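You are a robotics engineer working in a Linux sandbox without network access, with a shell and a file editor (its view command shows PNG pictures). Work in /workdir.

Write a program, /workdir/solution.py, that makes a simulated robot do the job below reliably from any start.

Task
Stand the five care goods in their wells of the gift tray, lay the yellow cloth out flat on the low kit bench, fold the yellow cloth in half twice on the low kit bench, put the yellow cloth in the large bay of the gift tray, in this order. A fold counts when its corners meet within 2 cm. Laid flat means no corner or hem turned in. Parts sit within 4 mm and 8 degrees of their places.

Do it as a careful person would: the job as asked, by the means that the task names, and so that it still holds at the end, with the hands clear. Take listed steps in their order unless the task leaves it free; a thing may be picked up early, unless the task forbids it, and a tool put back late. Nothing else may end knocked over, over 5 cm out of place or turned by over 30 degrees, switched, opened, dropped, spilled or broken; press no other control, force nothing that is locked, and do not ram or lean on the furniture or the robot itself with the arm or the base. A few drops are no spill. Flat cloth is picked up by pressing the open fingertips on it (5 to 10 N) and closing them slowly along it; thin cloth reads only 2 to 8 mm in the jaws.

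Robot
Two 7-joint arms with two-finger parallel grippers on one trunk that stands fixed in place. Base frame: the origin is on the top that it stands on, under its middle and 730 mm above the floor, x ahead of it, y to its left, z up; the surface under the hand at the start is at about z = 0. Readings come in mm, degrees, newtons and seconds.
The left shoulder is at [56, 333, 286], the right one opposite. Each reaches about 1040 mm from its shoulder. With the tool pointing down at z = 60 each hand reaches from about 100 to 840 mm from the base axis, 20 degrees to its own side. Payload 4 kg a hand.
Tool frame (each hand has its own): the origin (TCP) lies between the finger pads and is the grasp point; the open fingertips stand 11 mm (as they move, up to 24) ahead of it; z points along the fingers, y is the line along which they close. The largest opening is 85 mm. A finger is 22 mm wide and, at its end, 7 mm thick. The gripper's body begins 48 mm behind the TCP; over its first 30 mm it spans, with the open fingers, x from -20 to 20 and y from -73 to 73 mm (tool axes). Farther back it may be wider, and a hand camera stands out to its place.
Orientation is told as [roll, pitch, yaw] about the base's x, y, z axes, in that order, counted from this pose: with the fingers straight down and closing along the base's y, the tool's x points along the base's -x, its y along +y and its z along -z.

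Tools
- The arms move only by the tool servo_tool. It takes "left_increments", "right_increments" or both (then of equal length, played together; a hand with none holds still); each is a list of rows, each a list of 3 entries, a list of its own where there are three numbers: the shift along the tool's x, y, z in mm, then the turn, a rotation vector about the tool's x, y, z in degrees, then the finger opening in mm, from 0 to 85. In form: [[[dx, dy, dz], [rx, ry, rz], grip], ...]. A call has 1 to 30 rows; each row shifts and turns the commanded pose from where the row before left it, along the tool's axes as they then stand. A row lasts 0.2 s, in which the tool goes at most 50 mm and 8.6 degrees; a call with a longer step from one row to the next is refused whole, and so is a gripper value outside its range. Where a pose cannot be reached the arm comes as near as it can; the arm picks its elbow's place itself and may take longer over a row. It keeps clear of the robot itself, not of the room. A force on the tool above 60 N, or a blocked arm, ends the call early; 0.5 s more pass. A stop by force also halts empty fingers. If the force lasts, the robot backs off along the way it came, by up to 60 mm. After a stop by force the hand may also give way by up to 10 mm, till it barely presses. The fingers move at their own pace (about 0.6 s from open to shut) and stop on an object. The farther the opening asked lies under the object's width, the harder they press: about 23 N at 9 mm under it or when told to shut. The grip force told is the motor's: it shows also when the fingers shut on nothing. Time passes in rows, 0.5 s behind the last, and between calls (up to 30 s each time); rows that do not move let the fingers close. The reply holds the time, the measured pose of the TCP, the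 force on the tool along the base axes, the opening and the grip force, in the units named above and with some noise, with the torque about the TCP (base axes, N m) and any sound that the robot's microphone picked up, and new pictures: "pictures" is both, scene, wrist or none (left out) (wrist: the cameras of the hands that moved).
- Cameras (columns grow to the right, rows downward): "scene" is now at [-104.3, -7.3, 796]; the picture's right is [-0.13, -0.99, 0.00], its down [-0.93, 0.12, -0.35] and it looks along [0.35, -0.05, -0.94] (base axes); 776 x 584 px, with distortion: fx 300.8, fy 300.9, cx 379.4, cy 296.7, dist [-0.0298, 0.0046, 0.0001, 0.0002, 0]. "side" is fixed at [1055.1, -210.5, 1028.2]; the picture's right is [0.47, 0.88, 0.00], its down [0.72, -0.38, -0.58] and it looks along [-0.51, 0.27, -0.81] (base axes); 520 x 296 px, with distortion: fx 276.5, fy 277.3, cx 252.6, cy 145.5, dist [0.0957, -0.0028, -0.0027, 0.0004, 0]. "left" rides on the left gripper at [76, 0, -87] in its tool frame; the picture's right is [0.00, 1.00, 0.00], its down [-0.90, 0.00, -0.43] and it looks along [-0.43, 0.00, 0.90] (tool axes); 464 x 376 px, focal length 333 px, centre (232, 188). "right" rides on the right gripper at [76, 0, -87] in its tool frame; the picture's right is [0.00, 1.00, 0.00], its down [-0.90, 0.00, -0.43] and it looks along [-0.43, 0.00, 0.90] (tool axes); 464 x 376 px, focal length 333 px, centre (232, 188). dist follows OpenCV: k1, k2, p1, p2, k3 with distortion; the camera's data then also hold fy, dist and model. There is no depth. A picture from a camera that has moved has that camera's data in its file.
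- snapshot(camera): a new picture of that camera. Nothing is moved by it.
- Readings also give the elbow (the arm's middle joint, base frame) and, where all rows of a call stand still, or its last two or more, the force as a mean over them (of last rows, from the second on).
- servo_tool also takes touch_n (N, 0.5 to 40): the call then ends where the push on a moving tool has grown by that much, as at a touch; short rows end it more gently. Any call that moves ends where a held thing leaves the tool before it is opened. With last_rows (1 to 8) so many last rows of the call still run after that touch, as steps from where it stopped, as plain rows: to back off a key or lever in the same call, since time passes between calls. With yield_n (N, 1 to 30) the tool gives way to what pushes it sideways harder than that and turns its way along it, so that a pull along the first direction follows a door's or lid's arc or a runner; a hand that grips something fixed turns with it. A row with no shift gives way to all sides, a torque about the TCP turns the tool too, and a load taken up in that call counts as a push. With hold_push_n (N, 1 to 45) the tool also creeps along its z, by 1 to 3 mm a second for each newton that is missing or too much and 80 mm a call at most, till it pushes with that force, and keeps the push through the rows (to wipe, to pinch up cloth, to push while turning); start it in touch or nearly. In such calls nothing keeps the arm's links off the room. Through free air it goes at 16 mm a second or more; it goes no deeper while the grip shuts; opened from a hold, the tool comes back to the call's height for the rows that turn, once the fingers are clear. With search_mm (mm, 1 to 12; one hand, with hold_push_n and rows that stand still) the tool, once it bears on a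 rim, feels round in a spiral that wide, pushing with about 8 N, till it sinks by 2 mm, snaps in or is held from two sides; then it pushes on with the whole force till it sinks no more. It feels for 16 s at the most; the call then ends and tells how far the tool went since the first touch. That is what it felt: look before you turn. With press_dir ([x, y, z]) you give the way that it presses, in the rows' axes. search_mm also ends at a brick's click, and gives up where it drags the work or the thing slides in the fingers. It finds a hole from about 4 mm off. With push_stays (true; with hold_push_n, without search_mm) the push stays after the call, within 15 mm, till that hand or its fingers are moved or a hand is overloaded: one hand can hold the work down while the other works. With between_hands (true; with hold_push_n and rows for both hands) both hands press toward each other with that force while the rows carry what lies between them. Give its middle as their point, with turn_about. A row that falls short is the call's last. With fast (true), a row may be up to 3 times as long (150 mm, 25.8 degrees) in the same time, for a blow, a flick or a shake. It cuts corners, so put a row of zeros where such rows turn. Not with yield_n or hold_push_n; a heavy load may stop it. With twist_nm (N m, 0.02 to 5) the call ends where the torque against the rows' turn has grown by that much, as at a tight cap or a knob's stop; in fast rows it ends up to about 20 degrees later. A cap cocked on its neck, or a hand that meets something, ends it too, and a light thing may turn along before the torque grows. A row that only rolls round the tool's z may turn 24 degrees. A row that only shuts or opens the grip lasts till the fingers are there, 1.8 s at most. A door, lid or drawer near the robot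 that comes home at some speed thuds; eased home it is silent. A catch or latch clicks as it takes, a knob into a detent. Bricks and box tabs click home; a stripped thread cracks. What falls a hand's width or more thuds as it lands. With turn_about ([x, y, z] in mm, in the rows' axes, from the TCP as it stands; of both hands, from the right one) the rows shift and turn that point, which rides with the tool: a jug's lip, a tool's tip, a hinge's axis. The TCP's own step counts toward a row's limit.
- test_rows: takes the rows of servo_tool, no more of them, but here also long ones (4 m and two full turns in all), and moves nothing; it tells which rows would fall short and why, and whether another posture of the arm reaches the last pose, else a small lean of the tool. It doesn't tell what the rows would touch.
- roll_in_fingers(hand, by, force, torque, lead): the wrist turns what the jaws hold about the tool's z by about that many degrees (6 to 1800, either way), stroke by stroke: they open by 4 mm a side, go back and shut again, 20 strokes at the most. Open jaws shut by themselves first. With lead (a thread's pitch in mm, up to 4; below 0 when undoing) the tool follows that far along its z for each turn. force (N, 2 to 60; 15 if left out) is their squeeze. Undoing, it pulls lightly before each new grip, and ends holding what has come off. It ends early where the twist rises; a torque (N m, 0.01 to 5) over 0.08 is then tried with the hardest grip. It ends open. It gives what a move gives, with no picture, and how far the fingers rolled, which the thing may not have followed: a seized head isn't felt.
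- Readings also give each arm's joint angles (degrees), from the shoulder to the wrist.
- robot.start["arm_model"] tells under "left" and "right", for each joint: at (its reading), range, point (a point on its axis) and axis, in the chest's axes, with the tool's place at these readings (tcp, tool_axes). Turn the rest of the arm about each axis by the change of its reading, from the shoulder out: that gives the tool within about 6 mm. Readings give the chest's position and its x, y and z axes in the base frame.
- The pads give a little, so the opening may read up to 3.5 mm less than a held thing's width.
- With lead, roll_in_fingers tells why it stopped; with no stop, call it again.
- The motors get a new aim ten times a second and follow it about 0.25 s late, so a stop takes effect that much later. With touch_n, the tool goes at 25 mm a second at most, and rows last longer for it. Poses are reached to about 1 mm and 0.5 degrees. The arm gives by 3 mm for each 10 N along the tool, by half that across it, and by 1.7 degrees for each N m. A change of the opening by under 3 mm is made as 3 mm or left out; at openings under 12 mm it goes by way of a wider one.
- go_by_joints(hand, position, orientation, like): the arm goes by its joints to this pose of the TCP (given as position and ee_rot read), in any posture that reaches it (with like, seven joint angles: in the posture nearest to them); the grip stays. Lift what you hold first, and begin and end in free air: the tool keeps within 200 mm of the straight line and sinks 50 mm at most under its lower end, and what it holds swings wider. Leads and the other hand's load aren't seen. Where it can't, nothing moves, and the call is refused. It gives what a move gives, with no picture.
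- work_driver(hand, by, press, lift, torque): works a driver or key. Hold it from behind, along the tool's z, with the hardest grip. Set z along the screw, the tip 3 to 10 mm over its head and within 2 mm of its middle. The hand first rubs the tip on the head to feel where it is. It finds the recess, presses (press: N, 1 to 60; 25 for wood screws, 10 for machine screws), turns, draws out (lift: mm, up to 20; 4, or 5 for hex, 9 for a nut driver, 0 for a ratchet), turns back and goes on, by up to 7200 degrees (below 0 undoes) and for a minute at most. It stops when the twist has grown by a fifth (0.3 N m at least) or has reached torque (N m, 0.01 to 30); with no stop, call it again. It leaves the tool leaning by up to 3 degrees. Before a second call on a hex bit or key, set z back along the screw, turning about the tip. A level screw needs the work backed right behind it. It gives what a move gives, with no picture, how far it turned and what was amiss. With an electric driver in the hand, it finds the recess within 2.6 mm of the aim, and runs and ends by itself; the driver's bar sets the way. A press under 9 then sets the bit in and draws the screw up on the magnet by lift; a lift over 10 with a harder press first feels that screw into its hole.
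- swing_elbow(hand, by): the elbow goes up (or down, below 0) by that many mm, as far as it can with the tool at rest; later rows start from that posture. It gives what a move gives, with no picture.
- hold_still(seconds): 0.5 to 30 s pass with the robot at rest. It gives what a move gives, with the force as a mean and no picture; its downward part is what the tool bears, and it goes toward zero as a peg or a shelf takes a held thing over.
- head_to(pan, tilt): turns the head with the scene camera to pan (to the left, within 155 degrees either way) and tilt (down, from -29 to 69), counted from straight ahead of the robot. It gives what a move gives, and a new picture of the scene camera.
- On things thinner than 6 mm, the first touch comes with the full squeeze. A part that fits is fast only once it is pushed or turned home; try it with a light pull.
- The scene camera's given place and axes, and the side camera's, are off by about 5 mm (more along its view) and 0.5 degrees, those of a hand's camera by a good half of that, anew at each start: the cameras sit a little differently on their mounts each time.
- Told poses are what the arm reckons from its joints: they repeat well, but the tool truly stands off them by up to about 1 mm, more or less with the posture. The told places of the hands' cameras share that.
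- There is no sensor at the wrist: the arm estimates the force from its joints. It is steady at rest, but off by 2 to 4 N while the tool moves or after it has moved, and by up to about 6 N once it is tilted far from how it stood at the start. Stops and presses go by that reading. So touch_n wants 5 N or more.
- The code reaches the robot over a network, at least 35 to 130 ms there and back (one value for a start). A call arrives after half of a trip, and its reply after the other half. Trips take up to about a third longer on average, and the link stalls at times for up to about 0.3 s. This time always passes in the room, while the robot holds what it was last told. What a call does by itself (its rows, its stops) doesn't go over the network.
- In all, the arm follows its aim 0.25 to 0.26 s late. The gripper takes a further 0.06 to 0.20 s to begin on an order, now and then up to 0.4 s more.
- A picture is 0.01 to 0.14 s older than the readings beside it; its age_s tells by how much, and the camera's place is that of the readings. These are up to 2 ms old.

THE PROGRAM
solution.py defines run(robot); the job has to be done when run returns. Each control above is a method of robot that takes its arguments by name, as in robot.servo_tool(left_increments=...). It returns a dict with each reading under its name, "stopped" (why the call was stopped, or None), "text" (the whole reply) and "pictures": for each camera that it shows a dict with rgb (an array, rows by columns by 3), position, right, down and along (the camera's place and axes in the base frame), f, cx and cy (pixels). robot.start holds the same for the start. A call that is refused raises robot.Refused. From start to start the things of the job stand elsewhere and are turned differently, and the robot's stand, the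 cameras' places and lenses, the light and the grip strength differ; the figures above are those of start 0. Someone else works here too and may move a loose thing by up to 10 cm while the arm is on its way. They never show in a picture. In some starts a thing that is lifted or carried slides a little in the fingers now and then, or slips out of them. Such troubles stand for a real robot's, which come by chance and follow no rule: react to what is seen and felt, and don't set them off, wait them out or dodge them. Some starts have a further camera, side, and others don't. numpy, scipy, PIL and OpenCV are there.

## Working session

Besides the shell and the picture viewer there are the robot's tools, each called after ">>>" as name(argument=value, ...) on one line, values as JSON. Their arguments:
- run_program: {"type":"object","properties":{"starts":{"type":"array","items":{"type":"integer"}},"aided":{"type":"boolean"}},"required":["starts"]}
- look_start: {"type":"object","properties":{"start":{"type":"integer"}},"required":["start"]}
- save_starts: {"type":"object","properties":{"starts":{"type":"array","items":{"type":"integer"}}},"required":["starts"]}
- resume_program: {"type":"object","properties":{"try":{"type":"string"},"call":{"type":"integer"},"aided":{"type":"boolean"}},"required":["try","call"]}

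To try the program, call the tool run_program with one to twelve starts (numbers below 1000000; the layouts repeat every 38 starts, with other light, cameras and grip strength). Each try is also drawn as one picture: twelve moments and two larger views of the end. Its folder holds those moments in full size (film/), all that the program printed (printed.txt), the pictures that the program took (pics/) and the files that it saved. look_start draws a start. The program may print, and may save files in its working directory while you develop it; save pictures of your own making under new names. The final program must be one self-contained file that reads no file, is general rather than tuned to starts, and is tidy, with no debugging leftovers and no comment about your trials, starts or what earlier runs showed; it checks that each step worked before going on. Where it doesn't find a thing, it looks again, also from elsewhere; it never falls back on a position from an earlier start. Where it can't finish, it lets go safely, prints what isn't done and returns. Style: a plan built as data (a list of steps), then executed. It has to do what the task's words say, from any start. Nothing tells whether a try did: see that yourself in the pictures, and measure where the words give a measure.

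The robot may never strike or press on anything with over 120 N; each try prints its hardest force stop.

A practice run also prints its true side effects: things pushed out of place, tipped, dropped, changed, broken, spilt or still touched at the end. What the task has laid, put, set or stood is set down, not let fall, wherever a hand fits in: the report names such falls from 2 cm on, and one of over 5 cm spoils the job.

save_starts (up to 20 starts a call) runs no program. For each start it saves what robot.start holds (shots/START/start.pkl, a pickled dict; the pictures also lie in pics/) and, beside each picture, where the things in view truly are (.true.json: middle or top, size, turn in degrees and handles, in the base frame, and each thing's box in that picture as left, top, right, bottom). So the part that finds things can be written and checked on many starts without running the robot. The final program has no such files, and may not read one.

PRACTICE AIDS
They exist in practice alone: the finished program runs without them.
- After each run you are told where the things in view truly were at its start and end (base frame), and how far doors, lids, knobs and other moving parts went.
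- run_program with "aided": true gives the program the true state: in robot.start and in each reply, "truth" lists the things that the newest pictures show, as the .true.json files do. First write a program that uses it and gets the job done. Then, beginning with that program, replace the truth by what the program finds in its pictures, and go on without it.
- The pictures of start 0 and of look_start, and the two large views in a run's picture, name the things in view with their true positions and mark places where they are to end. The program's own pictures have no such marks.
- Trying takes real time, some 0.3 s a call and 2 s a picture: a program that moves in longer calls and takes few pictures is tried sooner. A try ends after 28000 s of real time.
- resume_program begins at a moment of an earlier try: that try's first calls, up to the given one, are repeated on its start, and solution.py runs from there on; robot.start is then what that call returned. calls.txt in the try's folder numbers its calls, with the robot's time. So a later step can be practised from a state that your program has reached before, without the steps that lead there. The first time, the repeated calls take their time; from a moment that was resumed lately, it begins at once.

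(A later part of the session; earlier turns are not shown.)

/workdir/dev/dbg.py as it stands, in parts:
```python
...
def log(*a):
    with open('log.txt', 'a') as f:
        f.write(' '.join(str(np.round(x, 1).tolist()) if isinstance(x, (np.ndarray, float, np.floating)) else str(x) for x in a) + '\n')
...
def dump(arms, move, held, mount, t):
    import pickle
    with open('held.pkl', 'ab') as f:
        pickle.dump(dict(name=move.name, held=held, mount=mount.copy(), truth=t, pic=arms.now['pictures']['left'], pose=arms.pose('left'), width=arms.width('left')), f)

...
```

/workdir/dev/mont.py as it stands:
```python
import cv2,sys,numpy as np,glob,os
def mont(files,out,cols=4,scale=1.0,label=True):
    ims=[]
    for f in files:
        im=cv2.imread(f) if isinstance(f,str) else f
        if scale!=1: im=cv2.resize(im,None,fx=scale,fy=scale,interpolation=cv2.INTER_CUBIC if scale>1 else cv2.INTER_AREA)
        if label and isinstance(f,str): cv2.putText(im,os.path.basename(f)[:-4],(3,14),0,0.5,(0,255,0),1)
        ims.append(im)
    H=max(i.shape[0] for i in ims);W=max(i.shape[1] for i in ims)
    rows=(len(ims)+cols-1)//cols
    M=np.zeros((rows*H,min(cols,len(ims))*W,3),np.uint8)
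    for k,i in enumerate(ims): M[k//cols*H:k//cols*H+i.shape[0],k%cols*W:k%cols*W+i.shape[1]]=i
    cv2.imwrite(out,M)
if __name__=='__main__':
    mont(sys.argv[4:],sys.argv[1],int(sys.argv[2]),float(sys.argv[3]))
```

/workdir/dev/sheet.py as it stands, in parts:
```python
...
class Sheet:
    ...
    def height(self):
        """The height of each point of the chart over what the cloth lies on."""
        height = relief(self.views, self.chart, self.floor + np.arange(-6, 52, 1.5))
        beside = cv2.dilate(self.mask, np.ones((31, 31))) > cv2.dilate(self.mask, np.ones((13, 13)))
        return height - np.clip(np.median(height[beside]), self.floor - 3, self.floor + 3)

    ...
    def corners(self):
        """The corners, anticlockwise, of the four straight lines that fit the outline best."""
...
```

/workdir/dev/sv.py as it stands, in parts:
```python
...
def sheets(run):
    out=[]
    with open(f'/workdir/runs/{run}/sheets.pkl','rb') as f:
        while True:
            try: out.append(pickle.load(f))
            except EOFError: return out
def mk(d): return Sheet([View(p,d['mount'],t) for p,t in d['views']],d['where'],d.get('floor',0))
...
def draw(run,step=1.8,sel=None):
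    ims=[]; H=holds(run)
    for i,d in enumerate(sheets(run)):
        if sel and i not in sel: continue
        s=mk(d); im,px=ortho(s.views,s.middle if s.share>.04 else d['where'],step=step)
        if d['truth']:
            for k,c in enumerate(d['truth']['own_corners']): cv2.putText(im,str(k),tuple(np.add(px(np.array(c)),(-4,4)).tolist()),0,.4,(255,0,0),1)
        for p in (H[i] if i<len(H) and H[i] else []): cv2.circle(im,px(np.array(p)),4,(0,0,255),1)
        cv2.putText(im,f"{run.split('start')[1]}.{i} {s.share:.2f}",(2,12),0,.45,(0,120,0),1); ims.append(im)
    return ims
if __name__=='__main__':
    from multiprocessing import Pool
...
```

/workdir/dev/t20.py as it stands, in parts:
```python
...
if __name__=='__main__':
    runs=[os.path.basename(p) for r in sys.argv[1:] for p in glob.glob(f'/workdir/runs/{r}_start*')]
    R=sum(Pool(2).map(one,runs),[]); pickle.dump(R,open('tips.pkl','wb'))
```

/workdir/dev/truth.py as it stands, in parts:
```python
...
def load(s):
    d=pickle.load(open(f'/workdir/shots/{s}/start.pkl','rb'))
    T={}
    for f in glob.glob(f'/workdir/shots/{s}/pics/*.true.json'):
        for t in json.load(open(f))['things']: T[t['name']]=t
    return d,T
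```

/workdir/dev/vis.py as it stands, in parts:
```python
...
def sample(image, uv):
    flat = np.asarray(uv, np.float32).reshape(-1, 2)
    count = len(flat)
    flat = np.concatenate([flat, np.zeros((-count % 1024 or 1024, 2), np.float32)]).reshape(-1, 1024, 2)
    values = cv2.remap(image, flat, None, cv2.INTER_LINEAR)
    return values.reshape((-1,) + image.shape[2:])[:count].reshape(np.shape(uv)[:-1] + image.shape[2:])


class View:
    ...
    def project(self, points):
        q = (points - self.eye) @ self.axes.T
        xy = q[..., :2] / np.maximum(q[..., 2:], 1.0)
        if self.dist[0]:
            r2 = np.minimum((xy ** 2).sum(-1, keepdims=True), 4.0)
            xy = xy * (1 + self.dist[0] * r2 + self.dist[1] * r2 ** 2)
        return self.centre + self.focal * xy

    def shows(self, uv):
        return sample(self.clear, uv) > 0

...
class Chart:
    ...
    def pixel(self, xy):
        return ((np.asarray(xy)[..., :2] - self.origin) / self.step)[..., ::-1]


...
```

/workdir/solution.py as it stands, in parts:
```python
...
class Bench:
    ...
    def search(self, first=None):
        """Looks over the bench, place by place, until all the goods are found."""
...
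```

View /workdir/dev/b.png

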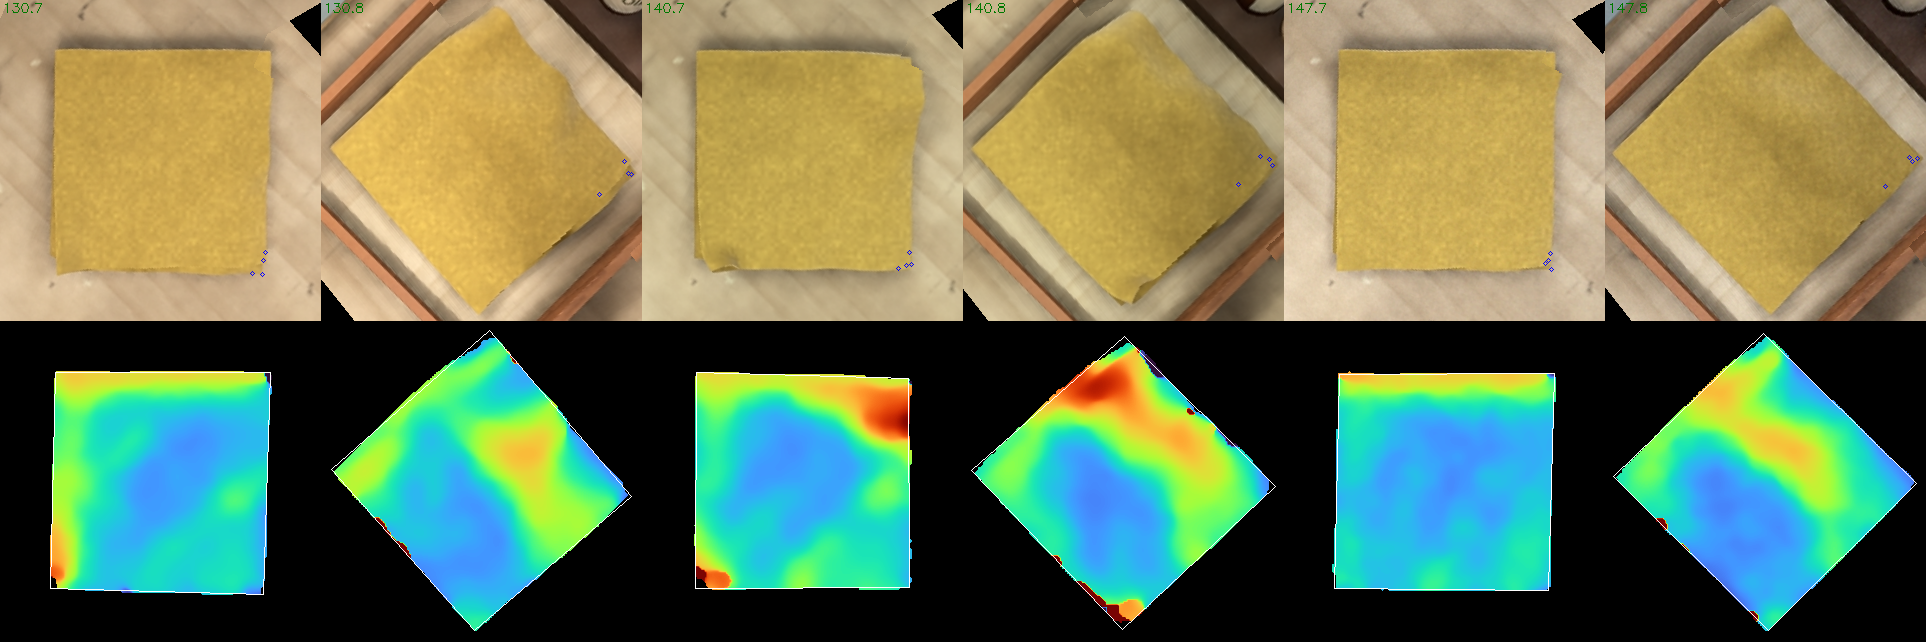

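View /workdir/dev/a.png

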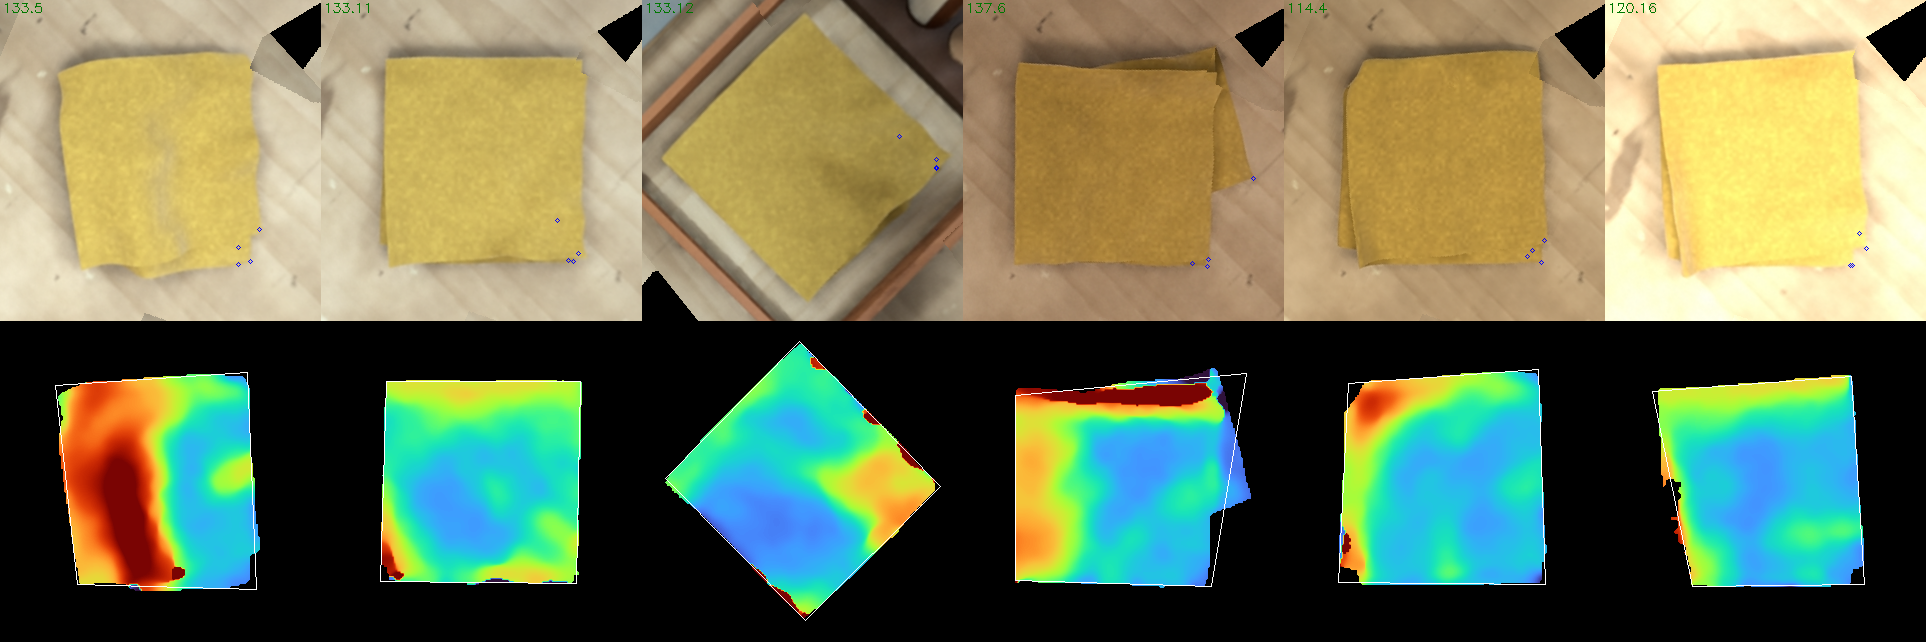

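```bash
cd /workdir/dev; export OMP_NUM_THREADS=1; cat > t69.py <<'E'
import sys,glob,re,ast,numpy as np
rows=[]
for run in sys.argv[1:]:
    for d in sorted(glob.glob(f'../runs/{run}_start*'),key=lambda d:int(d.split('start')[1])):
        C=None;cur=None;nflat=0;rel=0
        for l in open(d+'/log.txt'):
            m=re.search(r'\[(.*?)\] \((\[\[.*\]\]), [\d.]+\)',l)
            if l.startswith('SHEET') and m: C=np.array(ast.literal_eval(m.group(2)));mid=np.array(ast.literal_eval(m.group(1)))
            if l.startswith('  plan ['): pl=l.split()[-2:]
            if l.startswith('  up') and cur is None: rel+=1
            if l.startswith('STEP lay_flat True'): flat=C; nflat+=1; cur=None
            if re.match(r'STEP fold_once True [\d.]+',l) and C is not None:
                a=np.radians(float(pl[0])+float(pl[1])); f=np.array([np.cos(a),np.sin(a)])
                pairs=[(0,1),(2,3)] if np.linalg.norm(C[0]-C[1])<np.linalg.norm(C[0]-C[3]) else [(0,3),(1,2)]
                s1=[pairs[0][0],pairs[1][1] if pairs[0]==(0,1) else pairs[1][0]]; s2=[i for i in range(4) if i not in s1]
                top=s1 if C[s1,2].sum()>C[s2,2].sum() else s2
                b=max(top,key=lambda i:C[i,0]); t=[i for i in top if i!=b][0]
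                e1,e2=flat[1]-flat[0],flat[3]-flat[0]; face='+' if e1[0]*e2[1]-e1[1]*e2[0]>0 else '-'
                A=np.sort(np.linalg.norm(C[:,None]-C,axis=-1),axis=1)[:,1].max()
                cur=[f'bottom{b} top{t} {face}',run,d.split('start')[1].rjust(3),f'n{nflat} h{rel}',f'{pl[0]}',f'A{A:.0f}',f'z{flat[:,2].tolist()}'.replace(' ','')]; rows.append(cur)
            if cur is not None:
                if l.startswith('  up') or l.startswith('  MISSED'): cur.append(('x' if 'MISS' in l else '')+'/'.join(re.findall(r' w([\d.]+)',l)))
                m=re.match(r'STEP (fold_again|pack) (True|False) ([\d.]+)',l)
                if m:
                    cur.append(('B' if m.group(1)!='pack' else 'P')+f'{np.linalg.norm(C[:,None]-C,axis=-1).max():.0f}'+('' if m.group(2)=='True' else '!'))
                    if m.group(2)=='False' or m.group(1)=='pack': cur=None
for r in sorted(rows): print(*r)
E
python3 t69.py 030 031 037 038 039 040 041
```

```text
bottom0 top3 + 030   3 n1 h2 165 A6 z[1,2,1,2] 2.9/1.9 B11 5.2 P11
bottom0 top3 + 030   6 n1 h3 165 A10 z[1,1,2,10] 3.2/2.2 B17 2.5 P15
bottom0 top3 + 031   4 n1 h3 165 A15 z[1,1,1,14] 3.6/2.4 B22 3.1 P23
bottom0 top3 + 031  20 n1 h2 165 A8 z[1,1,1,7] x2.0/1.5 x10.8/2.5 3.2/2.5 B20!
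bottom0 top3 + 031  25 n1 h2 165 A6 z[1,1,2,2] x1.9/2.2 x1.9/2.2 10.0/2.2 B96!
bottom0 top3 + 031  34 n1 h2 165 A6 z[3,1,1,3] x2.1/2.4 2.4/2.4 B28 2.7 P10
bottom0 top3 + 031  35 n1 h2 165 A10 z[2,1,1,10] 3.1/2.4 B13 2.8 P13
bottom0 top3 + 037   5 n1 h2 165 A25 z[2,2,1,16] 2.8/2.4 B27 2.4 P25
bottom0 top3 + 037  28 n1 h2 165 A4 z[1,1,1,2] 2.4/2.4 B11 4.9 P12
bottom0 top3 + 037  33 n1 h2 165 A25 z[1,1,1,5] 3.2/2.3 B26 2.8 P22
bottom0 top3 + 037  35 n1 h2 165 A13 z[1,1,1,12] 4.9/2.4 B16 2.4 P15
bottom0 top3 + 039   0 n1 h2 165 A9 z[4,1,1,4] 3.6/4.8 B11 2.8 P7
bottom0 top3 + 039   8 n1 h3 165 A13 z[1,1,1,13] 3.2/2.3 B17 3.2 P17
bottom0 top3 + 039  12 n1 h1 165 A9 z[2,2,1,5] 3.7/4.4 B15 2.8 P16
bottom0 top3 + 039  14 n1 h1 165 A6 z[1,1,1,3] 4.8/4.4 B11 3.6 P9
bottom0 top3 + 039  25 n1 h2 165 A5 z[1,1,2,3] x1.9/2.2 B294!
bottom0 top3 + 039  27 n1 h2 165 A7 z[1,1,1,6] 2.8/2.0 B11 4.0 P8
bottom0 top3 + 039  30 n1 h2 165 A4 z[1,1,1,2] x1.9/2.2 B292!
bottom0 top3 + 039  36 n1 h2 165 A3 z[3,3,1,2] 2.9/4.8 B9 2.9 P5
bottom0 top3 + 039  37 n1 h2 165 A5 z[1,1,1,2] 2.7/3.6 B17 2.7 P13
bottom0 top3 + 040  81 n1 h2 165 A11 z[3,1,1,8] x2.0/2.5 2.8/4.5 B14 2.5 P14
bottom0 top3 + 040  85 n2 h11 165 A20 z[1,1,1,12] x2.2/1.4 2.5/2.5 B42!
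bottom0 top3 + 040  89 n1 h2 165 A4 z[1,1,1,2] 3.2/4.0 B10 4.0 P9
bottom0 top3 + 040  91 n1 h3 165 A22 z[1,1,1,18] 2.8/4.0 B22 2.8 P21
bottom0 top3 + 040  94 n1 h2 165 A5 z[1,1,1,5] 2.4/3.2 B14 3.5 P8
bottom0 top3 + 040  96 n1 h2 165 A7 z[1,4,1,6] 2.9/2.9 B12 2.3 P8
bottom0 top3 + 041 117 n1 h2 165 A7 z[1,2,1,2] 2.1/2.4 B21 4.5 P18
bottom0 top3 + 041 142 n1 h2 165 A6 z[1,1,1,2] 3.2/2.4 B9 2.4 P11
bottom1 top0 + 041 133 n2 h6 165 A11 z[6,1,1,1] 2.8/2.4 B33 2.4 P44
bottom1 top2 + 030  20 n1 h2 165 A5 z[1,2,1,6] 4.8/2.5 B13 4.0 P25
bottom2 top1 + 030   2 n1 h5 165 A9 z[1,1,4,17] 3.0/1.5 B23!
bottom2 top1 + 030   9 n1 h2 165 A7 z[1,1,1,11] 3.2/1.6 B14!
bottom2 top1 + 030  10 n1 h4 165 A4 z[1,2,1,2] 4.3/2.2 B9 4.0 P6
bottom2 top1 + 030  11 n1 h2 165 A5 z[1,1,1,2] 3.6/2.0 B10 3.6 P8
bottom2 top1 + 030  32 n1 h2 165 A6 z[1,1,1,1] 3.7/2.4 B12 4.1 P6
bottom2 top1 + 030  33 n1 h2 165 A7 z[2,1,1,2] x10.8/2.3 x10.8/2.3 9.7/2.3 B98!
bottom2 top1 + 030  34 n1 h2 165 A11 z[1,1,1,2] x2.7/0.3 x10.8/2.4 10.5/2.4 B106!
bottom2 top1 + 031   2 n1 h2 165 A6 z[1,1,1,2] 3.7/2.2 B10 3.0 P9
bottom2 top1 + 031   7 n1 h2 165 A4 z[1,1,1,2] x2.0/2.4 8.0/2.0 B110!
bottom2 top1 + 031  33 n1 h2 165 A9 z[1,1,1,3] x2.1/1.6 x11.3/2.3 x11.3/2.3 B298!
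bottom2 top1 + 037   1 n1 h4 165 A30 z[4,1,1,8] x2.1/2.3 x2.1/3.9 B289!
bottom2 top1 + 037   4 n1 h3 165 A5 z[1,1,1,14] 3.1/2.4 B24 4.1 P10
bottom2 top1 + 037  10 n1 h3 165 A9 z[4,1,1,7] 4.0/2.5 B13 4.3 P8
bottom2 top1 + 037  16 n1 h2 165 A6 z[5,1,1,1] x8.8/1.6 2.9/1.9 B57 x1.9 P58!
bottom2 top1 + 037  24 n1 h3 165 A8 z[1,1,3,3] 3.6/1.5 B10 2.5 P10
bottom2 top1 + 037  31 n1 h5 165 A9 z[1,2,3,4] 3.3/1.5 B26!
bottom2 top1 + 039   7 n1 h2 165 A5 z[1,1,1,1] 2.8/2.0 B10 3.6 P9
bottom2 top1 + 039  17 n1 h2 165 A5 z[3,1,1,3] 3.1/1.7 B11 2.4 P10
bottom2 top1 + 039  22 n1 h2 165 A2 z[3,1,1,1] x10.5/2.3 B296!
bottom2 top1 + 040  77 n1 h4 165 A6 z[1,1,1,6] x2.1/1.6 x2.3/2.1 2.9/2.3 B11 2.3 P13
bottom2 top1 + 040  78 n1 h3 165 A11 z[1,1,11,12] x10.5/2.5 2.8/4.3 B20 2.8 P9
bottom2 top1 + 040  85 n1 h2 165 A10 z[1,1,1,9] 2.9/1.4 B19!
bottom2 top1 + 040  86 n1 h2 165 A6 z[1,1,1,1] 2.9/1.6 B14 2.4 P9
bottom2 top1 + 040 107 n1 h3 165 A6 z[1,1,1,4] x2.3/1.7 2.6/2.0 B19 2.3 P12
bottom2 top1 + 040 111 n1 h2 165 A6 z[1,1,1,13] 2.9/2.4 B13 2.4 P7
bottom2 top1 + 041 114 n1 h1 165 A13 z[1,1,1,5] 2.9/1.5 B18!
bottom2 top1 + 041 118 n1 h3 165 A10 z[1,1,8,6] x11.3/2.1 x11.3/2.3 x10.3/4.4 B298!
bottom2 top1 + 041 125 n1 h2 15 A4 z[2,1,1,1] 2.7/3.5 B11 2.4 P12
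bottom2 top1 + 041 130 n1 h2 165 A5 z[6,1,1,1] x2.0/3.5 2.9/2.4 B17 3.5 P30
bottom2 top1 + 041 133 n1 h2 165 A6 z[1,1,1,1] 2.8/2.1 B31!
bottom2 top1 + 041 135 n1 h2 165 A12 z[3,1,1,1] 2.5/1.5 B15 x1.5 x1.5 x1.5 P17!
bottom2 top1 + 041 135 n2 h9 165 A4 z[1,1,1,1] 2.8/2.0 B16 2.5 P10
bottom2 top1 + 041 137 n1 h2 165 A7 z[3,1,1,1] 2.9/2.6 B79!
bottom2 top1 + 041 140 n1 h2 165 A4 z[1,1,1,3] 2.4/3.2 B14 3.6 P28
bottom2 top1 + 041 147 n1 h2 165 A7 z[3,1,1,1] x2.3/1.6 2.7/3.5 B11 2.3 P30
bottom2 top3 - 041 137 n2 h8 165 A1 z[1,13,1,1] 2.9/2.6 B15 2.9 P8
bottom3 top0 - 041 114 n2 h6 165 A10 z[2,1,17,2] 2.9/2.5 B18 2.9 P15
bottom3 top2 + 030  24 n1 h5 165 A10 z[4,3,1,3] 4.0/2.5 B14 2.9 P13
bottom3 top2 + 031  24 n1 h4 165 A13 z[7,1,5,8] x2.1/2.5 3.6/4.4 B18 2.9 P22
bottom3 top2 + 037  29 n1 h3 165 A6 z[1,3,1,2] x1.9/2.3 3.0/2.3 B11 2.7 P18
bottom3 top2 + 038   0 n1 h1 165 A6 z[1,1,1,5] x2.0/2.4 3.6/3.2 B30 x0.0 x0.0 2.0 P56!
bottom3 top2 + 038   7 n1 h3 165 A6 z[1,1,1,1] x10.4/2.4 x7.2/2.4 B296!
bottom3 top2 + 038   8 n1 h4 165 A12 z[1,1,1,9] 4.0/3.6 B38 2.9 P13
bottom3 top2 + 038  12 n1 h1 165 A6 z[2,2,1,5] x2.1/2.3 3.2/2.3 B25 3.7 P60
bottom3 top2 + 038  14 n1 h1 165 A5 z[1,1,1,3] x2.1/2.9 3.6/2.9 B24 2.5 P18
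bottom3 top2 + 038  17 n1 h2 165 A9 z[2,1,1,6] 2.0/2.4 B78!
bottom3 top2 + 038  22 n1 h2 165 A4 z[4,1,1,1] 3.5/2.3 B13 2.3 P25
bottom3 top2 + 038  25 n1 h2 165 A5 z[1,1,2,2] x1.9/3.0 x1.9/4.1 B296!
bottom3 top2 + 038  27 n1 h2 165 A3 z[1,1,1,2] x2.0/2.0 3.2/3.6 B23 2.4 P65!
bottom3 top2 + 038  30 n1 h2 165 A6 z[1,2,1,2] x1.9/3.0 3.7/2.2 B14 4.1 P78
bottom3 top2 + 038  36 n1 h2 165 A7 z[2,1,1,4] x1.9/3.2 3.2/2.9 B20 2.9 P17
bottom3 top2 + 038  37 n1 h2 165 A8 z[1,1,1,2] x2.1/2.1 x10.1/2.1 B297!
bottom3 top2 + 040 100 n1 h4 165 A14 z[2,1,1,16] x2.3/3.6 3.1/4.0 B13 4.4 P24
bottom3 top2 + 041 120 n1 h4 165 A23 z[1,1,1,3] x2.0/1.6 x2.0/2.3 x2.0/4.4 B303!
bottom3 top2 + 041 120 n2 h6 165 A8 z[1,1,1,4] 2.9/3.2 B25!
bottom3 top2 + 041 120 n3 h13 165 A7 z[1,8,1,1] 3.2/2.3 B19 2.3 P22
```

```bash
cd /workdir/dev; export OMP_NUM_THREADS=1; cat > t70.py <<'E'
from sv import *
import os
from multiprocessing import Pool
def one(d):
    run=os.path.basename(d); L=open(d+'/log.txt').read().split('\n'); n=-1; idx=None
    for l in L:
        if l.startswith('  SEE'): n+=1
        if l.startswith('STEP lay_flat True'): idx=n; break
    if idx is None: return None
    S=sheets(run); D=S[idx]; sh=mk(D); C=np.array(D['truth']['own_corners'])[:,:2]
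    Q=np.array([sh.corners[np.linalg.norm(sh.corners-c,axis=1).argmin()] for c in C])
    u,v=np.meshgrid(np.linspace(0,1,148),np.linspace(0,1,148)); P=((1-u)*(1-v))[...,None]*Q[0]+(u*(1-v))[...,None]*Q[1]+(u*v)[...,None]*Q[2]+((1-u)*v)[...,None]*Q[3]
    P=np.dstack([P,np.full(u.shape,2.)])
    h=sample(sh.height.astype('f4'),sh.chart.pixel(P))
    g=[]
    for vw in sh.views:
        uv=vw.project(P); x=sample(vw.rgb,uv)[...,:2].sum(-1); x=x/np.median(x); x[~vw.shows(uv)]=np.nan; g.append(x)
    return run,h,np.nanmean(g,0),Q
if __name__=='__main__':
    ds=[d for r in ('039','040','041') for d in sorted(glob.glob(f'/workdir/runs/{r}_start*'))]
    with Pool(2) as p: R=[r for r in p.map(one,ds) if r]
    pickle.dump(R,open('flat.pkl','wb'))
    col=lambda h:cv2.applyColorMap(np.clip((h+1)*32,0,255).astype('u1'),cv2.COLORMAP_TURBO)
    ims=[]
    for run,h,g,Q in R+[('mean',np.median([r[1] for r in R],0),0,0)]:
        im=col(h); cv2.putText(im,run.replace('_start','.'),(2,12),0,.4,(255,255,255),1); ims.append(cv2.resize(im,None,fx=1.25,fy=1.25))
    mont(ims,'a.png',10)
E
time python3 t70.py 2>&1 | tail -3
```

```text
real	0m15.276s
user	0m26.125s
sys	0m1.607s
```

View /workdir/dev/a.png

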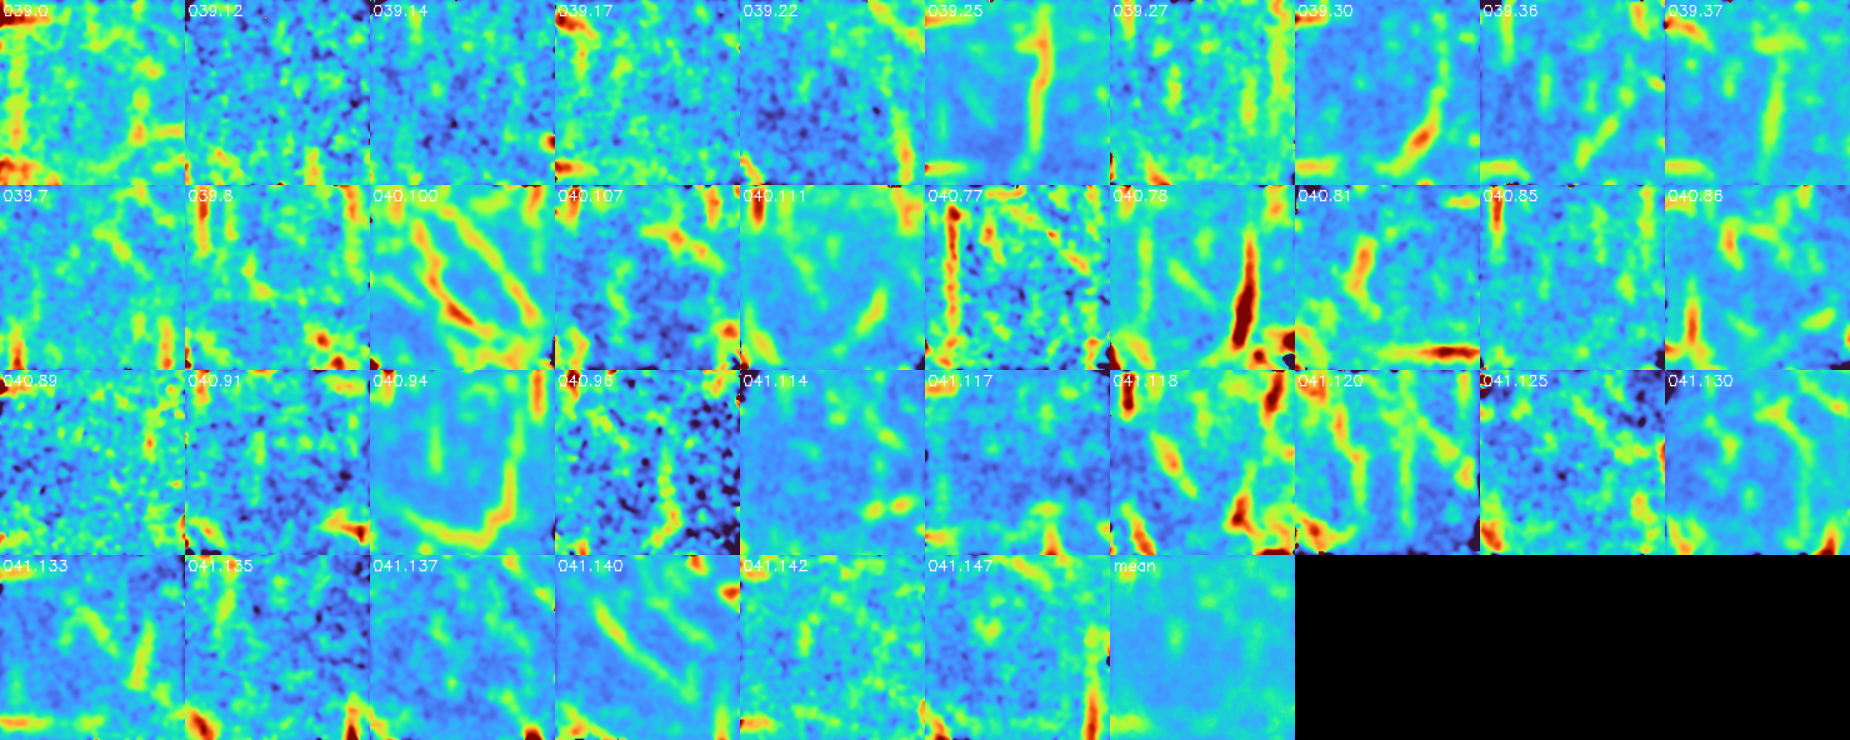

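```bash
cd /workdir/dev; export OMP_NUM_THREADS=1; sed -i "s/('039','040','041')/('030','031','037','038','039','040','041')/" t70.py; python3 t70.py 2>&1 | tail -3; cat > t71.py <<'E'
import pickle,numpy as np,cv2
from mont import mont
R=pickle.load(open('flat.pkl','rb')); H=np.array([r[1]-np.median(r[1]) for r in R]); G=np.array([np.nan_to_num(r[2],nan=1) for r in R]); print(len(R))
col=lambda h,s:cv2.resize(cv2.applyColorMap(np.clip(128+h*s,0,255).astype('u1'),cv2.COLORMAP_TURBO),None,fx=3,fy=3)
Hc=np.clip(H,-2,4); A=Hc-Hc[:,::-1,::-1]
hp=np.array([cv2.GaussianBlur(g,(0,0),2)-cv2.GaussianBlur(g,(0,0),10) for g in G])
g0=np.array([g-cv2.GaussianBlur(g,(0,0),4) for g in G])
mont([col(Hc.mean(0),90),col(A.mean(0)/A.std(0),110),col(np.abs(hp).mean(0)-.006,15000),col(g0.mean(0),15000)],'a.png',4)
v,u=np.mgrid[0:1:148j,0:1:148j]
for name,m in dict(half=(u>.55)&(u<.93)&(v>.1)&(v<.9),q=(u>.6)&(u<.92)&(v>.5)&(v<.9),q2=(u>.62)&(u<.85)&(v>.15)&(v<.85)).items():
    for fn,f in dict(mean=lambda x:x.mean(),p90=lambda x:np.percentile(x,90),p97=lambda x:np.percentile(x,97),sq=lambda x:(np.maximum(x,0)**2).mean()).items():
        d=np.array([f(h[m])-f(h[::-1,::-1][m]) for h in H]); print(name,fn,(d>0).mean().round(2))
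sc=[(A[i]*np.delete(A,i,0).mean(0))[8:-8,8:-8].sum() for i in range(len(A))]; print('template',np.mean(np.array(sc)>0))
E
python3 t71.py
```

```text
79
half mean 0.71
half p90 0.66
half p97 0.62
half sq 0.62
q mean 0.49
q p90 0.52
q p97 0.48
q sq 0.48
q2 mean 0.75
q2 p90 0.71
q2 p97 0.66
q2 sq 0.71
template 0.9240506329113924
```

View /workdir/dev/a.png

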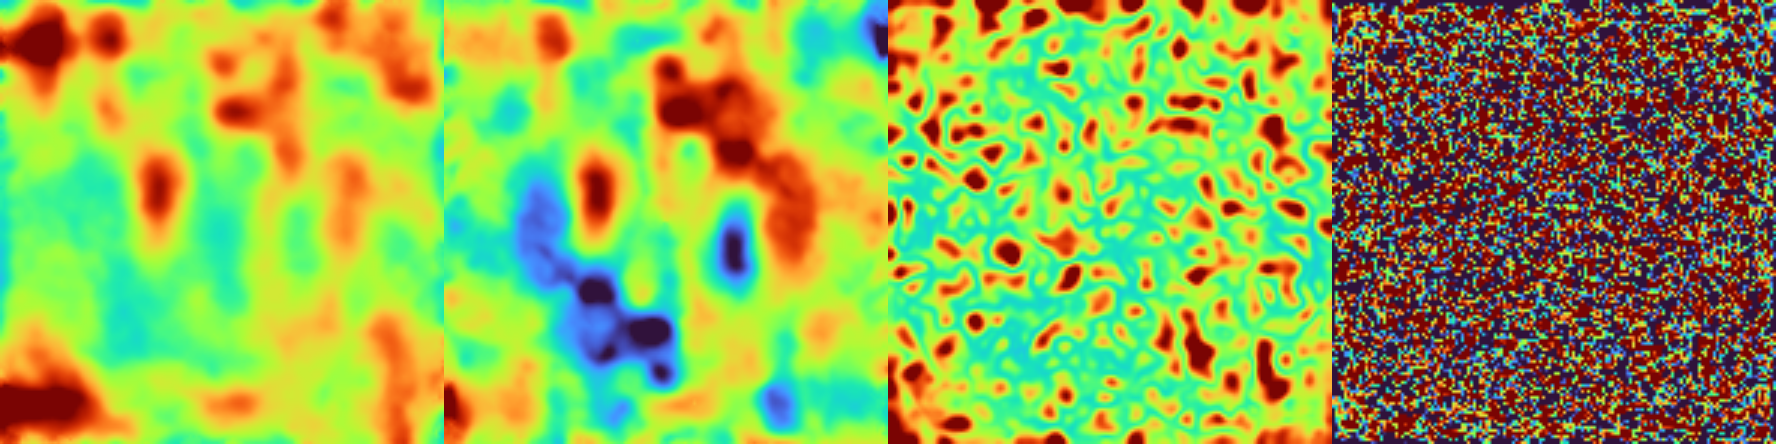

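```bash
cd /workdir/dev; export OMP_NUM_THREADS=1; cat > t72.py <<'E'
import pickle,numpy as np,cv2
R=pickle.load(open('flat.pkl','rb')); H=np.array([r[1]-np.median(r[1]) for r in R])
v,u=np.mgrid[0:1:148j,0:1:148j]
for c in (.35,.4,.45,.5):
  for rad in (35,45,55,65):
    m=np.hypot(u-.5-c/2,v-.5+c/2)*295<rad
    o=[]
    for fn,f in dict(mean=lambda x:x.mean(),clip=lambda x:np.clip(x,-1,2).mean(),p75=lambda x:np.percentile(x,75),p90=lambda x:np.percentile(x,90)).items():
        d=np.array([f(h[m])-f(h[::-1,::-1][m]) for h in H]); o.append(f'{fn} {(d>0).mean():.2f} t{d.mean()/d.std():.2f}')
    print(c,rad,*o)
m=np.hypot(u-.5-.225,v-.5+.225)*295<50
print(sorted((round(float(np.clip(h[m],-1,2).mean()-np.clip(h[::-1,::-1][m],-1,2).mean()),2),r[0].replace('_start','.')) for h,r in zip(H,R)))
E
python3 t72.py
```

```text
0.35 35 mean 0.89 t1.21 clip 0.91 t1.25 p75 0.92 t1.21 p90 0.89 t1.04
0.35 45 mean 0.89 t1.13 clip 0.87 t1.17 p75 0.90 t1.13 p90 0.84 t0.93
0.35 55 mean 0.84 t1.06 clip 0.84 t1.10 p75 0.85 t1.09 p90 0.81 t0.86
0.35 65 mean 0.82 t0.95 clip 0.84 t0.98 p75 0.84 t0.97 p90 0.77 t0.75
0.4 35 mean 0.89 t1.21 clip 0.89 t1.25 p75 0.89 t1.22 p90 0.90 t1.12
0.4 45 mean 0.89 t1.09 clip 0.91 t1.13 p75 0.89 t1.10 p90 0.86 t0.98
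0.4 55 mean 0.85 t0.96 clip 0.85 t0.99 p75 0.85 t0.98 p90 0.80 t0.80
0.4 65 mean 0.82 t0.89 clip 0.84 t0.93 p75 0.85 t0.90 p90 0.78 t0.69
0.45 35 mean 0.86 t0.98 clip 0.87 t1.01 p75 0.86 t0.93 p90 0.85 t0.93
0.45 45 mean 0.82 t0.92 clip 0.84 t0.96 p75 0.84 t0.92 p90 0.82 t0.84
0.45 55 mean 0.81 t0.83 clip 0.81 t0.87 p75 0.81 t0.85 p90 0.81 t0.70
0.45 65 mean 0.80 t0.78 clip 0.80 t0.82 p75 0.80 t0.78 p90 0.76 t0.57
0.5 35 mean 0.75 t0.60 clip 0.75 t0.62 p75 0.75 t0.59 p90 0.75 t0.54
0.5 45 mean 0.78 t0.67 clip 0.78 t0.70 p75 0.80 t0.67 p90 0.77 t0.55
0.5 55 mean 0.73 t0.67 clip 0.76 t0.71 p75 0.76 t0.69 p90 0.75 t0.52
0.5 65 mean 0.73 t0.64 clip 0.73 t0.69 p75 0.76 t0.64 p90 0.76 t0.47
[(-0.9, '040.81'), (-0.74, '038.12'), (-0.7, '037.1'), (-0.62, '031.4'), (-0.49, '038.8'), (-0.47, '041.135'), (-0.3, '031.24'), (-0.23, '039.12'), (-0.18, '039.17'), (-0.1, '037.4'), (-0.1, '037.5'), (-0.09, '037.31'), (-0.09, '040.77'), (-0.02, '030.34'), (0.01, '040.86'), (0.02, '037.29'), (0.14, '030.33'), (0.16, '041.133'), (0.2, '039.7'), (0.25, '031.7'), (0.25, '041.142'), (0.27, '040.96'), (0.28, '039.0'), (0.29, '040.91'), (0.3, '031.34'), (0.3, '039.30'), (0.31, '040.94'), (0.32, '039.27'), (0.32, '039.8'), (0.34, '037.28'), (0.35, '037.24'), (0.36, '041.120'), (0.38, '040.100'), (0.38, '041.117'), (0.39, '030.24'), (0.42, '038.7'), (0.42, '041.125'), (0.42, '041.137'), (0.43, '030.2'), (0.43, '040.78'), (0.44, '040.111'), (0.46, '038.14'), (0.51, '031.33'), (0.51, '039.14'), (0.52, '037.35'), (0.53, '038.0'), (0.6, '038.17'), (0.6, '041.140'), (0.62, '041.114'), (0.64, '041.147'), (0.65, '041.130'), (0.66, '039.36'), (0.68, '040.85'), (0.7, '030.20'), (0.7, '037.16'), (0.73, '031.2'), (0.73, '040.89'), (0.77, '031.35'), (0.85, '030.9'), (0.87, '038.25'), (0.88, '038.30'), (0.91,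 '037.33'), (0.96, '041.118'), (0.98, '030.32'), (1.02, '031.20'), (1.02, '037.10'), (1.02, '038.37'), (1.03, '038.22'), (1.06, '030.10'), (1.08, '040.107'), (1.09, '030.11'), (1.12, '038.27'), (1.16, '038.36'), (1.18, '039.37'), (1.22, '030.3'), (1.22, '030.6'), (1.29, '031.25'), (1.29, '039.25'), (1.32, '039.22')]
```

```bash
cd /workdir/runs; grep -E "^(note|MOVE|hover|tray|closed|blocked|lost|STEP)" 041_start120/log.txt | cut -c1-170 | head -60; ls 041_start120/pics | head -20
```

```text
tray [287.1, 336.5, -0.0] 45.2 0.9 [0.2, 2.3, 2.0, 0.2, 0.2, -0.1]
STEP survey True 25.3 7
note tin 250 0.2 [398.2, 474.8, 25.1] 15 err [-0.8, 2.8, 3.1] 0
note bottle 250 0.4 [472.2, 541.5, 50.2] 0 err [-0.8, 2.5, -0.8] 0
note dauber 250 0.2 [440.4, 621.5, 35.9] 20 err [4.4, -2.5, -0.1] 0
note stick 250 0.4 [336.0, 491.6, 34.0] 0 err [-1.0, 1.6, 1.0] 0
note block 250 0.7 [333.4, 652.1, 22.2] 15 err [-1.6, 2.1, 0.2] 16
note tin 250 0.1 [398.9, 472.2, 24.3] 0 err [-0.1, 0.2, 2.3] 0
note tin 250 0.2 [394.2, 468.1, 24.1] 10 err [-4.8, -3.9, 2.1] 0
note tin 250 0.3 [400.7, 473.4, 19.1] 15 err [1.7, 1.4, -2.9] 0
note tin 15 0.2 [400.7, 470.9, 23.9] 11 err [1.7, -1.1, 1.9] 0
note tin 150 0.2 [563.7, 327.4, 36.6] 22 err [164.7, -144.6, 14.6] 0
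note bottle 15 0.4 [472.7, 540.7, 50.5] 0 err [-0.3, 1.7, -0.5] 0
note dauber 15 0.2 [436.6, 622.3, 36.2] 10 err [0.6, -1.7, 0.2] 0
note dauber 150 0.3 [435.5, 625.0, 36.2] 0 err [-0.5, 1.0, 0.2] 0
MOVE bottle well 29.6 [472.7, 540.7, 65.3] lean 0 0 56.0
hover 0.8 [0.2, -0.1, -0.0]
closed t98/146 |l [473, 541, 65] [0, 0, 68] F[-2, 0, 1] w34.1 g41 
note bottle 60 0.4 [372.3, 277.7, 48.1] 1 err [1.3, -0.3, 0.1] 0
note dauber 15 0.2 [438.0, 617.8, 34.3] 27 err [2.0, -6.2, -1.7] 0
note dauber 150 0.3 [435.9, 624.5, 35.8] 0 err [-0.1, 0.5, -0.2] 0
MOVE dauber well 29.4 [435.9, 624.5, 60.8] lean 0 0 52.0
hover 0.8 [0.5, 0.0, 0.2]
closed t140/209 |l [436, 625, 62] [0, 0, -101] F[1, -1, 1] w25.2 g41 
note bottle 60 0.4 [372.4, 277.8, 48.1] 0 err [1.4, -0.2, 0.1] 0
note dauber 60 0.2 [344.2, 249.8, 33.2] 1 err [1.2, 0.8, 0.2] 0
note dauber 250 0.3 [344.6, 250.7, 33.8] 1 err [1.6, 1.7, 0.8] 0
note stick 15 0.5 [336.5, 491.3, 33.1] 0 err [-0.5, 1.3, 0.1] 0
MOVE stick well 28.3 [336.5, 491.3, 52.3] lean 0 0 38.2
hover 0.8 [0.1, -0.9, 0.1]
closed t198/302 |l [337, 492, 52] [0, 0, -124] F[1, 0, 1] w15.6 g41 
note bottle 60 0.4 [372.4, 277.9, 47.9] 0 err [1.4, -0.1, -0.1] 0
note dauber 60 0.3 [344.2, 249.9, 33.2] 1 err [1.2, 0.9, 0.2] 0
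note stick 60 0.4 [323.6, 229.8, 30.8] 2 err [0.6, -0.2, 0.8] 0
note tin 15 0.0 [591.6, 296.3, 20.1] 15 err [192.6, -175.7, -1.9] 0
note tin 150 0.1 [668.1, 275.8, 29.5] 94 err [269.1, -196.2, 7.5] 0
note tin 250 0.2 [401.7, 470.8, 28.0] 10 err [2.7, -1.2, 6.0] 0
note tin 250 0.2 [398.5, 473.1, 22.6] 0 err [-0.5, 1.1, 0.6] 0
note tin 250 0.1 [621.6, 336.5, 28.3] 46 err [222.6, -135.5, 6.3] 0
note tin 250 0.2 [400.8, 456.3, 44.5] 102 err [1.8, -15.7, 22.5] 0
note tin 250 0.2 [400.4, 473.6, 18.9] 15 err [1.4, 1.6, -3.1] 0
note tin 250 0.2 [399.7, 473.9, 21.8] 15 err [0.7, 1.9, -0.2] 0
note tin 250 0.1 [663.1, 271.1, 30.1] 49 err [264.1, -200.9, 8.1] 0
note tin 250 0.2 [393.1, 479.3, 27.5] 9 err [-5.9, 7.3, 5.5] 0
note tin 250 0.0 [406.3, 311.6, 16.1] 4 err [7.3, -160.4, -5.9] 0
note tin 160 0.0 [392.7, 547.5, 28.5] 61 err [-6.3, 75.5, 6.5] 0
note block 15 0.6 [334.5, 651.4, 23.4] 15 err [-0.5, 1.4, 1.4] 16
MOVE block well 24.7 [331.7, 656.2, 43.7] lean 15 0 72.0
hover 0.6 [0.0, -0.0, -0.1]
closed t372/549 |l [332, 656, 44] [-15, -2, 24] F[0, -1, 0] w50.4 g41 
note bottle 60 0.4 [372.8, 277.9, 47.9] 1 err [0.8, -0.1, -0.1] 0
note dauber 60 0.3 [344.7, 249.8, 33.3] 1 err [0.7, -0.2, 0.3] 0
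note stick 60 0.3 [324.1, 229.3, 29.7] 1 err [1.1, -0.7, -0.3] 0
note block 60 0.7 [304.3, 210.4, 21.2] 0 err [1.3, 0.4, 0.2] 0
note tin 250 0.2 [402.6, 472.5, 47.3] 90 err [3.6, 0.5, 25.3] 0
note tin 250 0.2 [398.3, 473.1, 22.9] 0 err [-0.7, 1.1, 0.9] 0
note tin 250 0.2 [630.0, 297.6, 32.9] 101 err [231.0, -174.4, 10.9] 0
note tin 250 0.2 [394.4, 470.1, 25.7] 13 err [-4.6, -1.9, 3.7] 0
note tin 250 0.2 [399.7, 473.4, 20.7] 15 err [0.7, 1.4, -1.3] 0
note tin 250 0.2 [399.3, 472.2, 25.7] 0 err [0.3, 0.2, 3.7] 0
000_left.json
000_left.png
000_right.json
000_right.png
000_scene.json
000_scene.png
000_side.json
000_side.png
002_left.json
002_left.png
004_left.json
004_left.png
005_left.json
005_left.png
007_left.json
007_left.png
008_left.json
008_left.png
010_left.json
010_left.png
```

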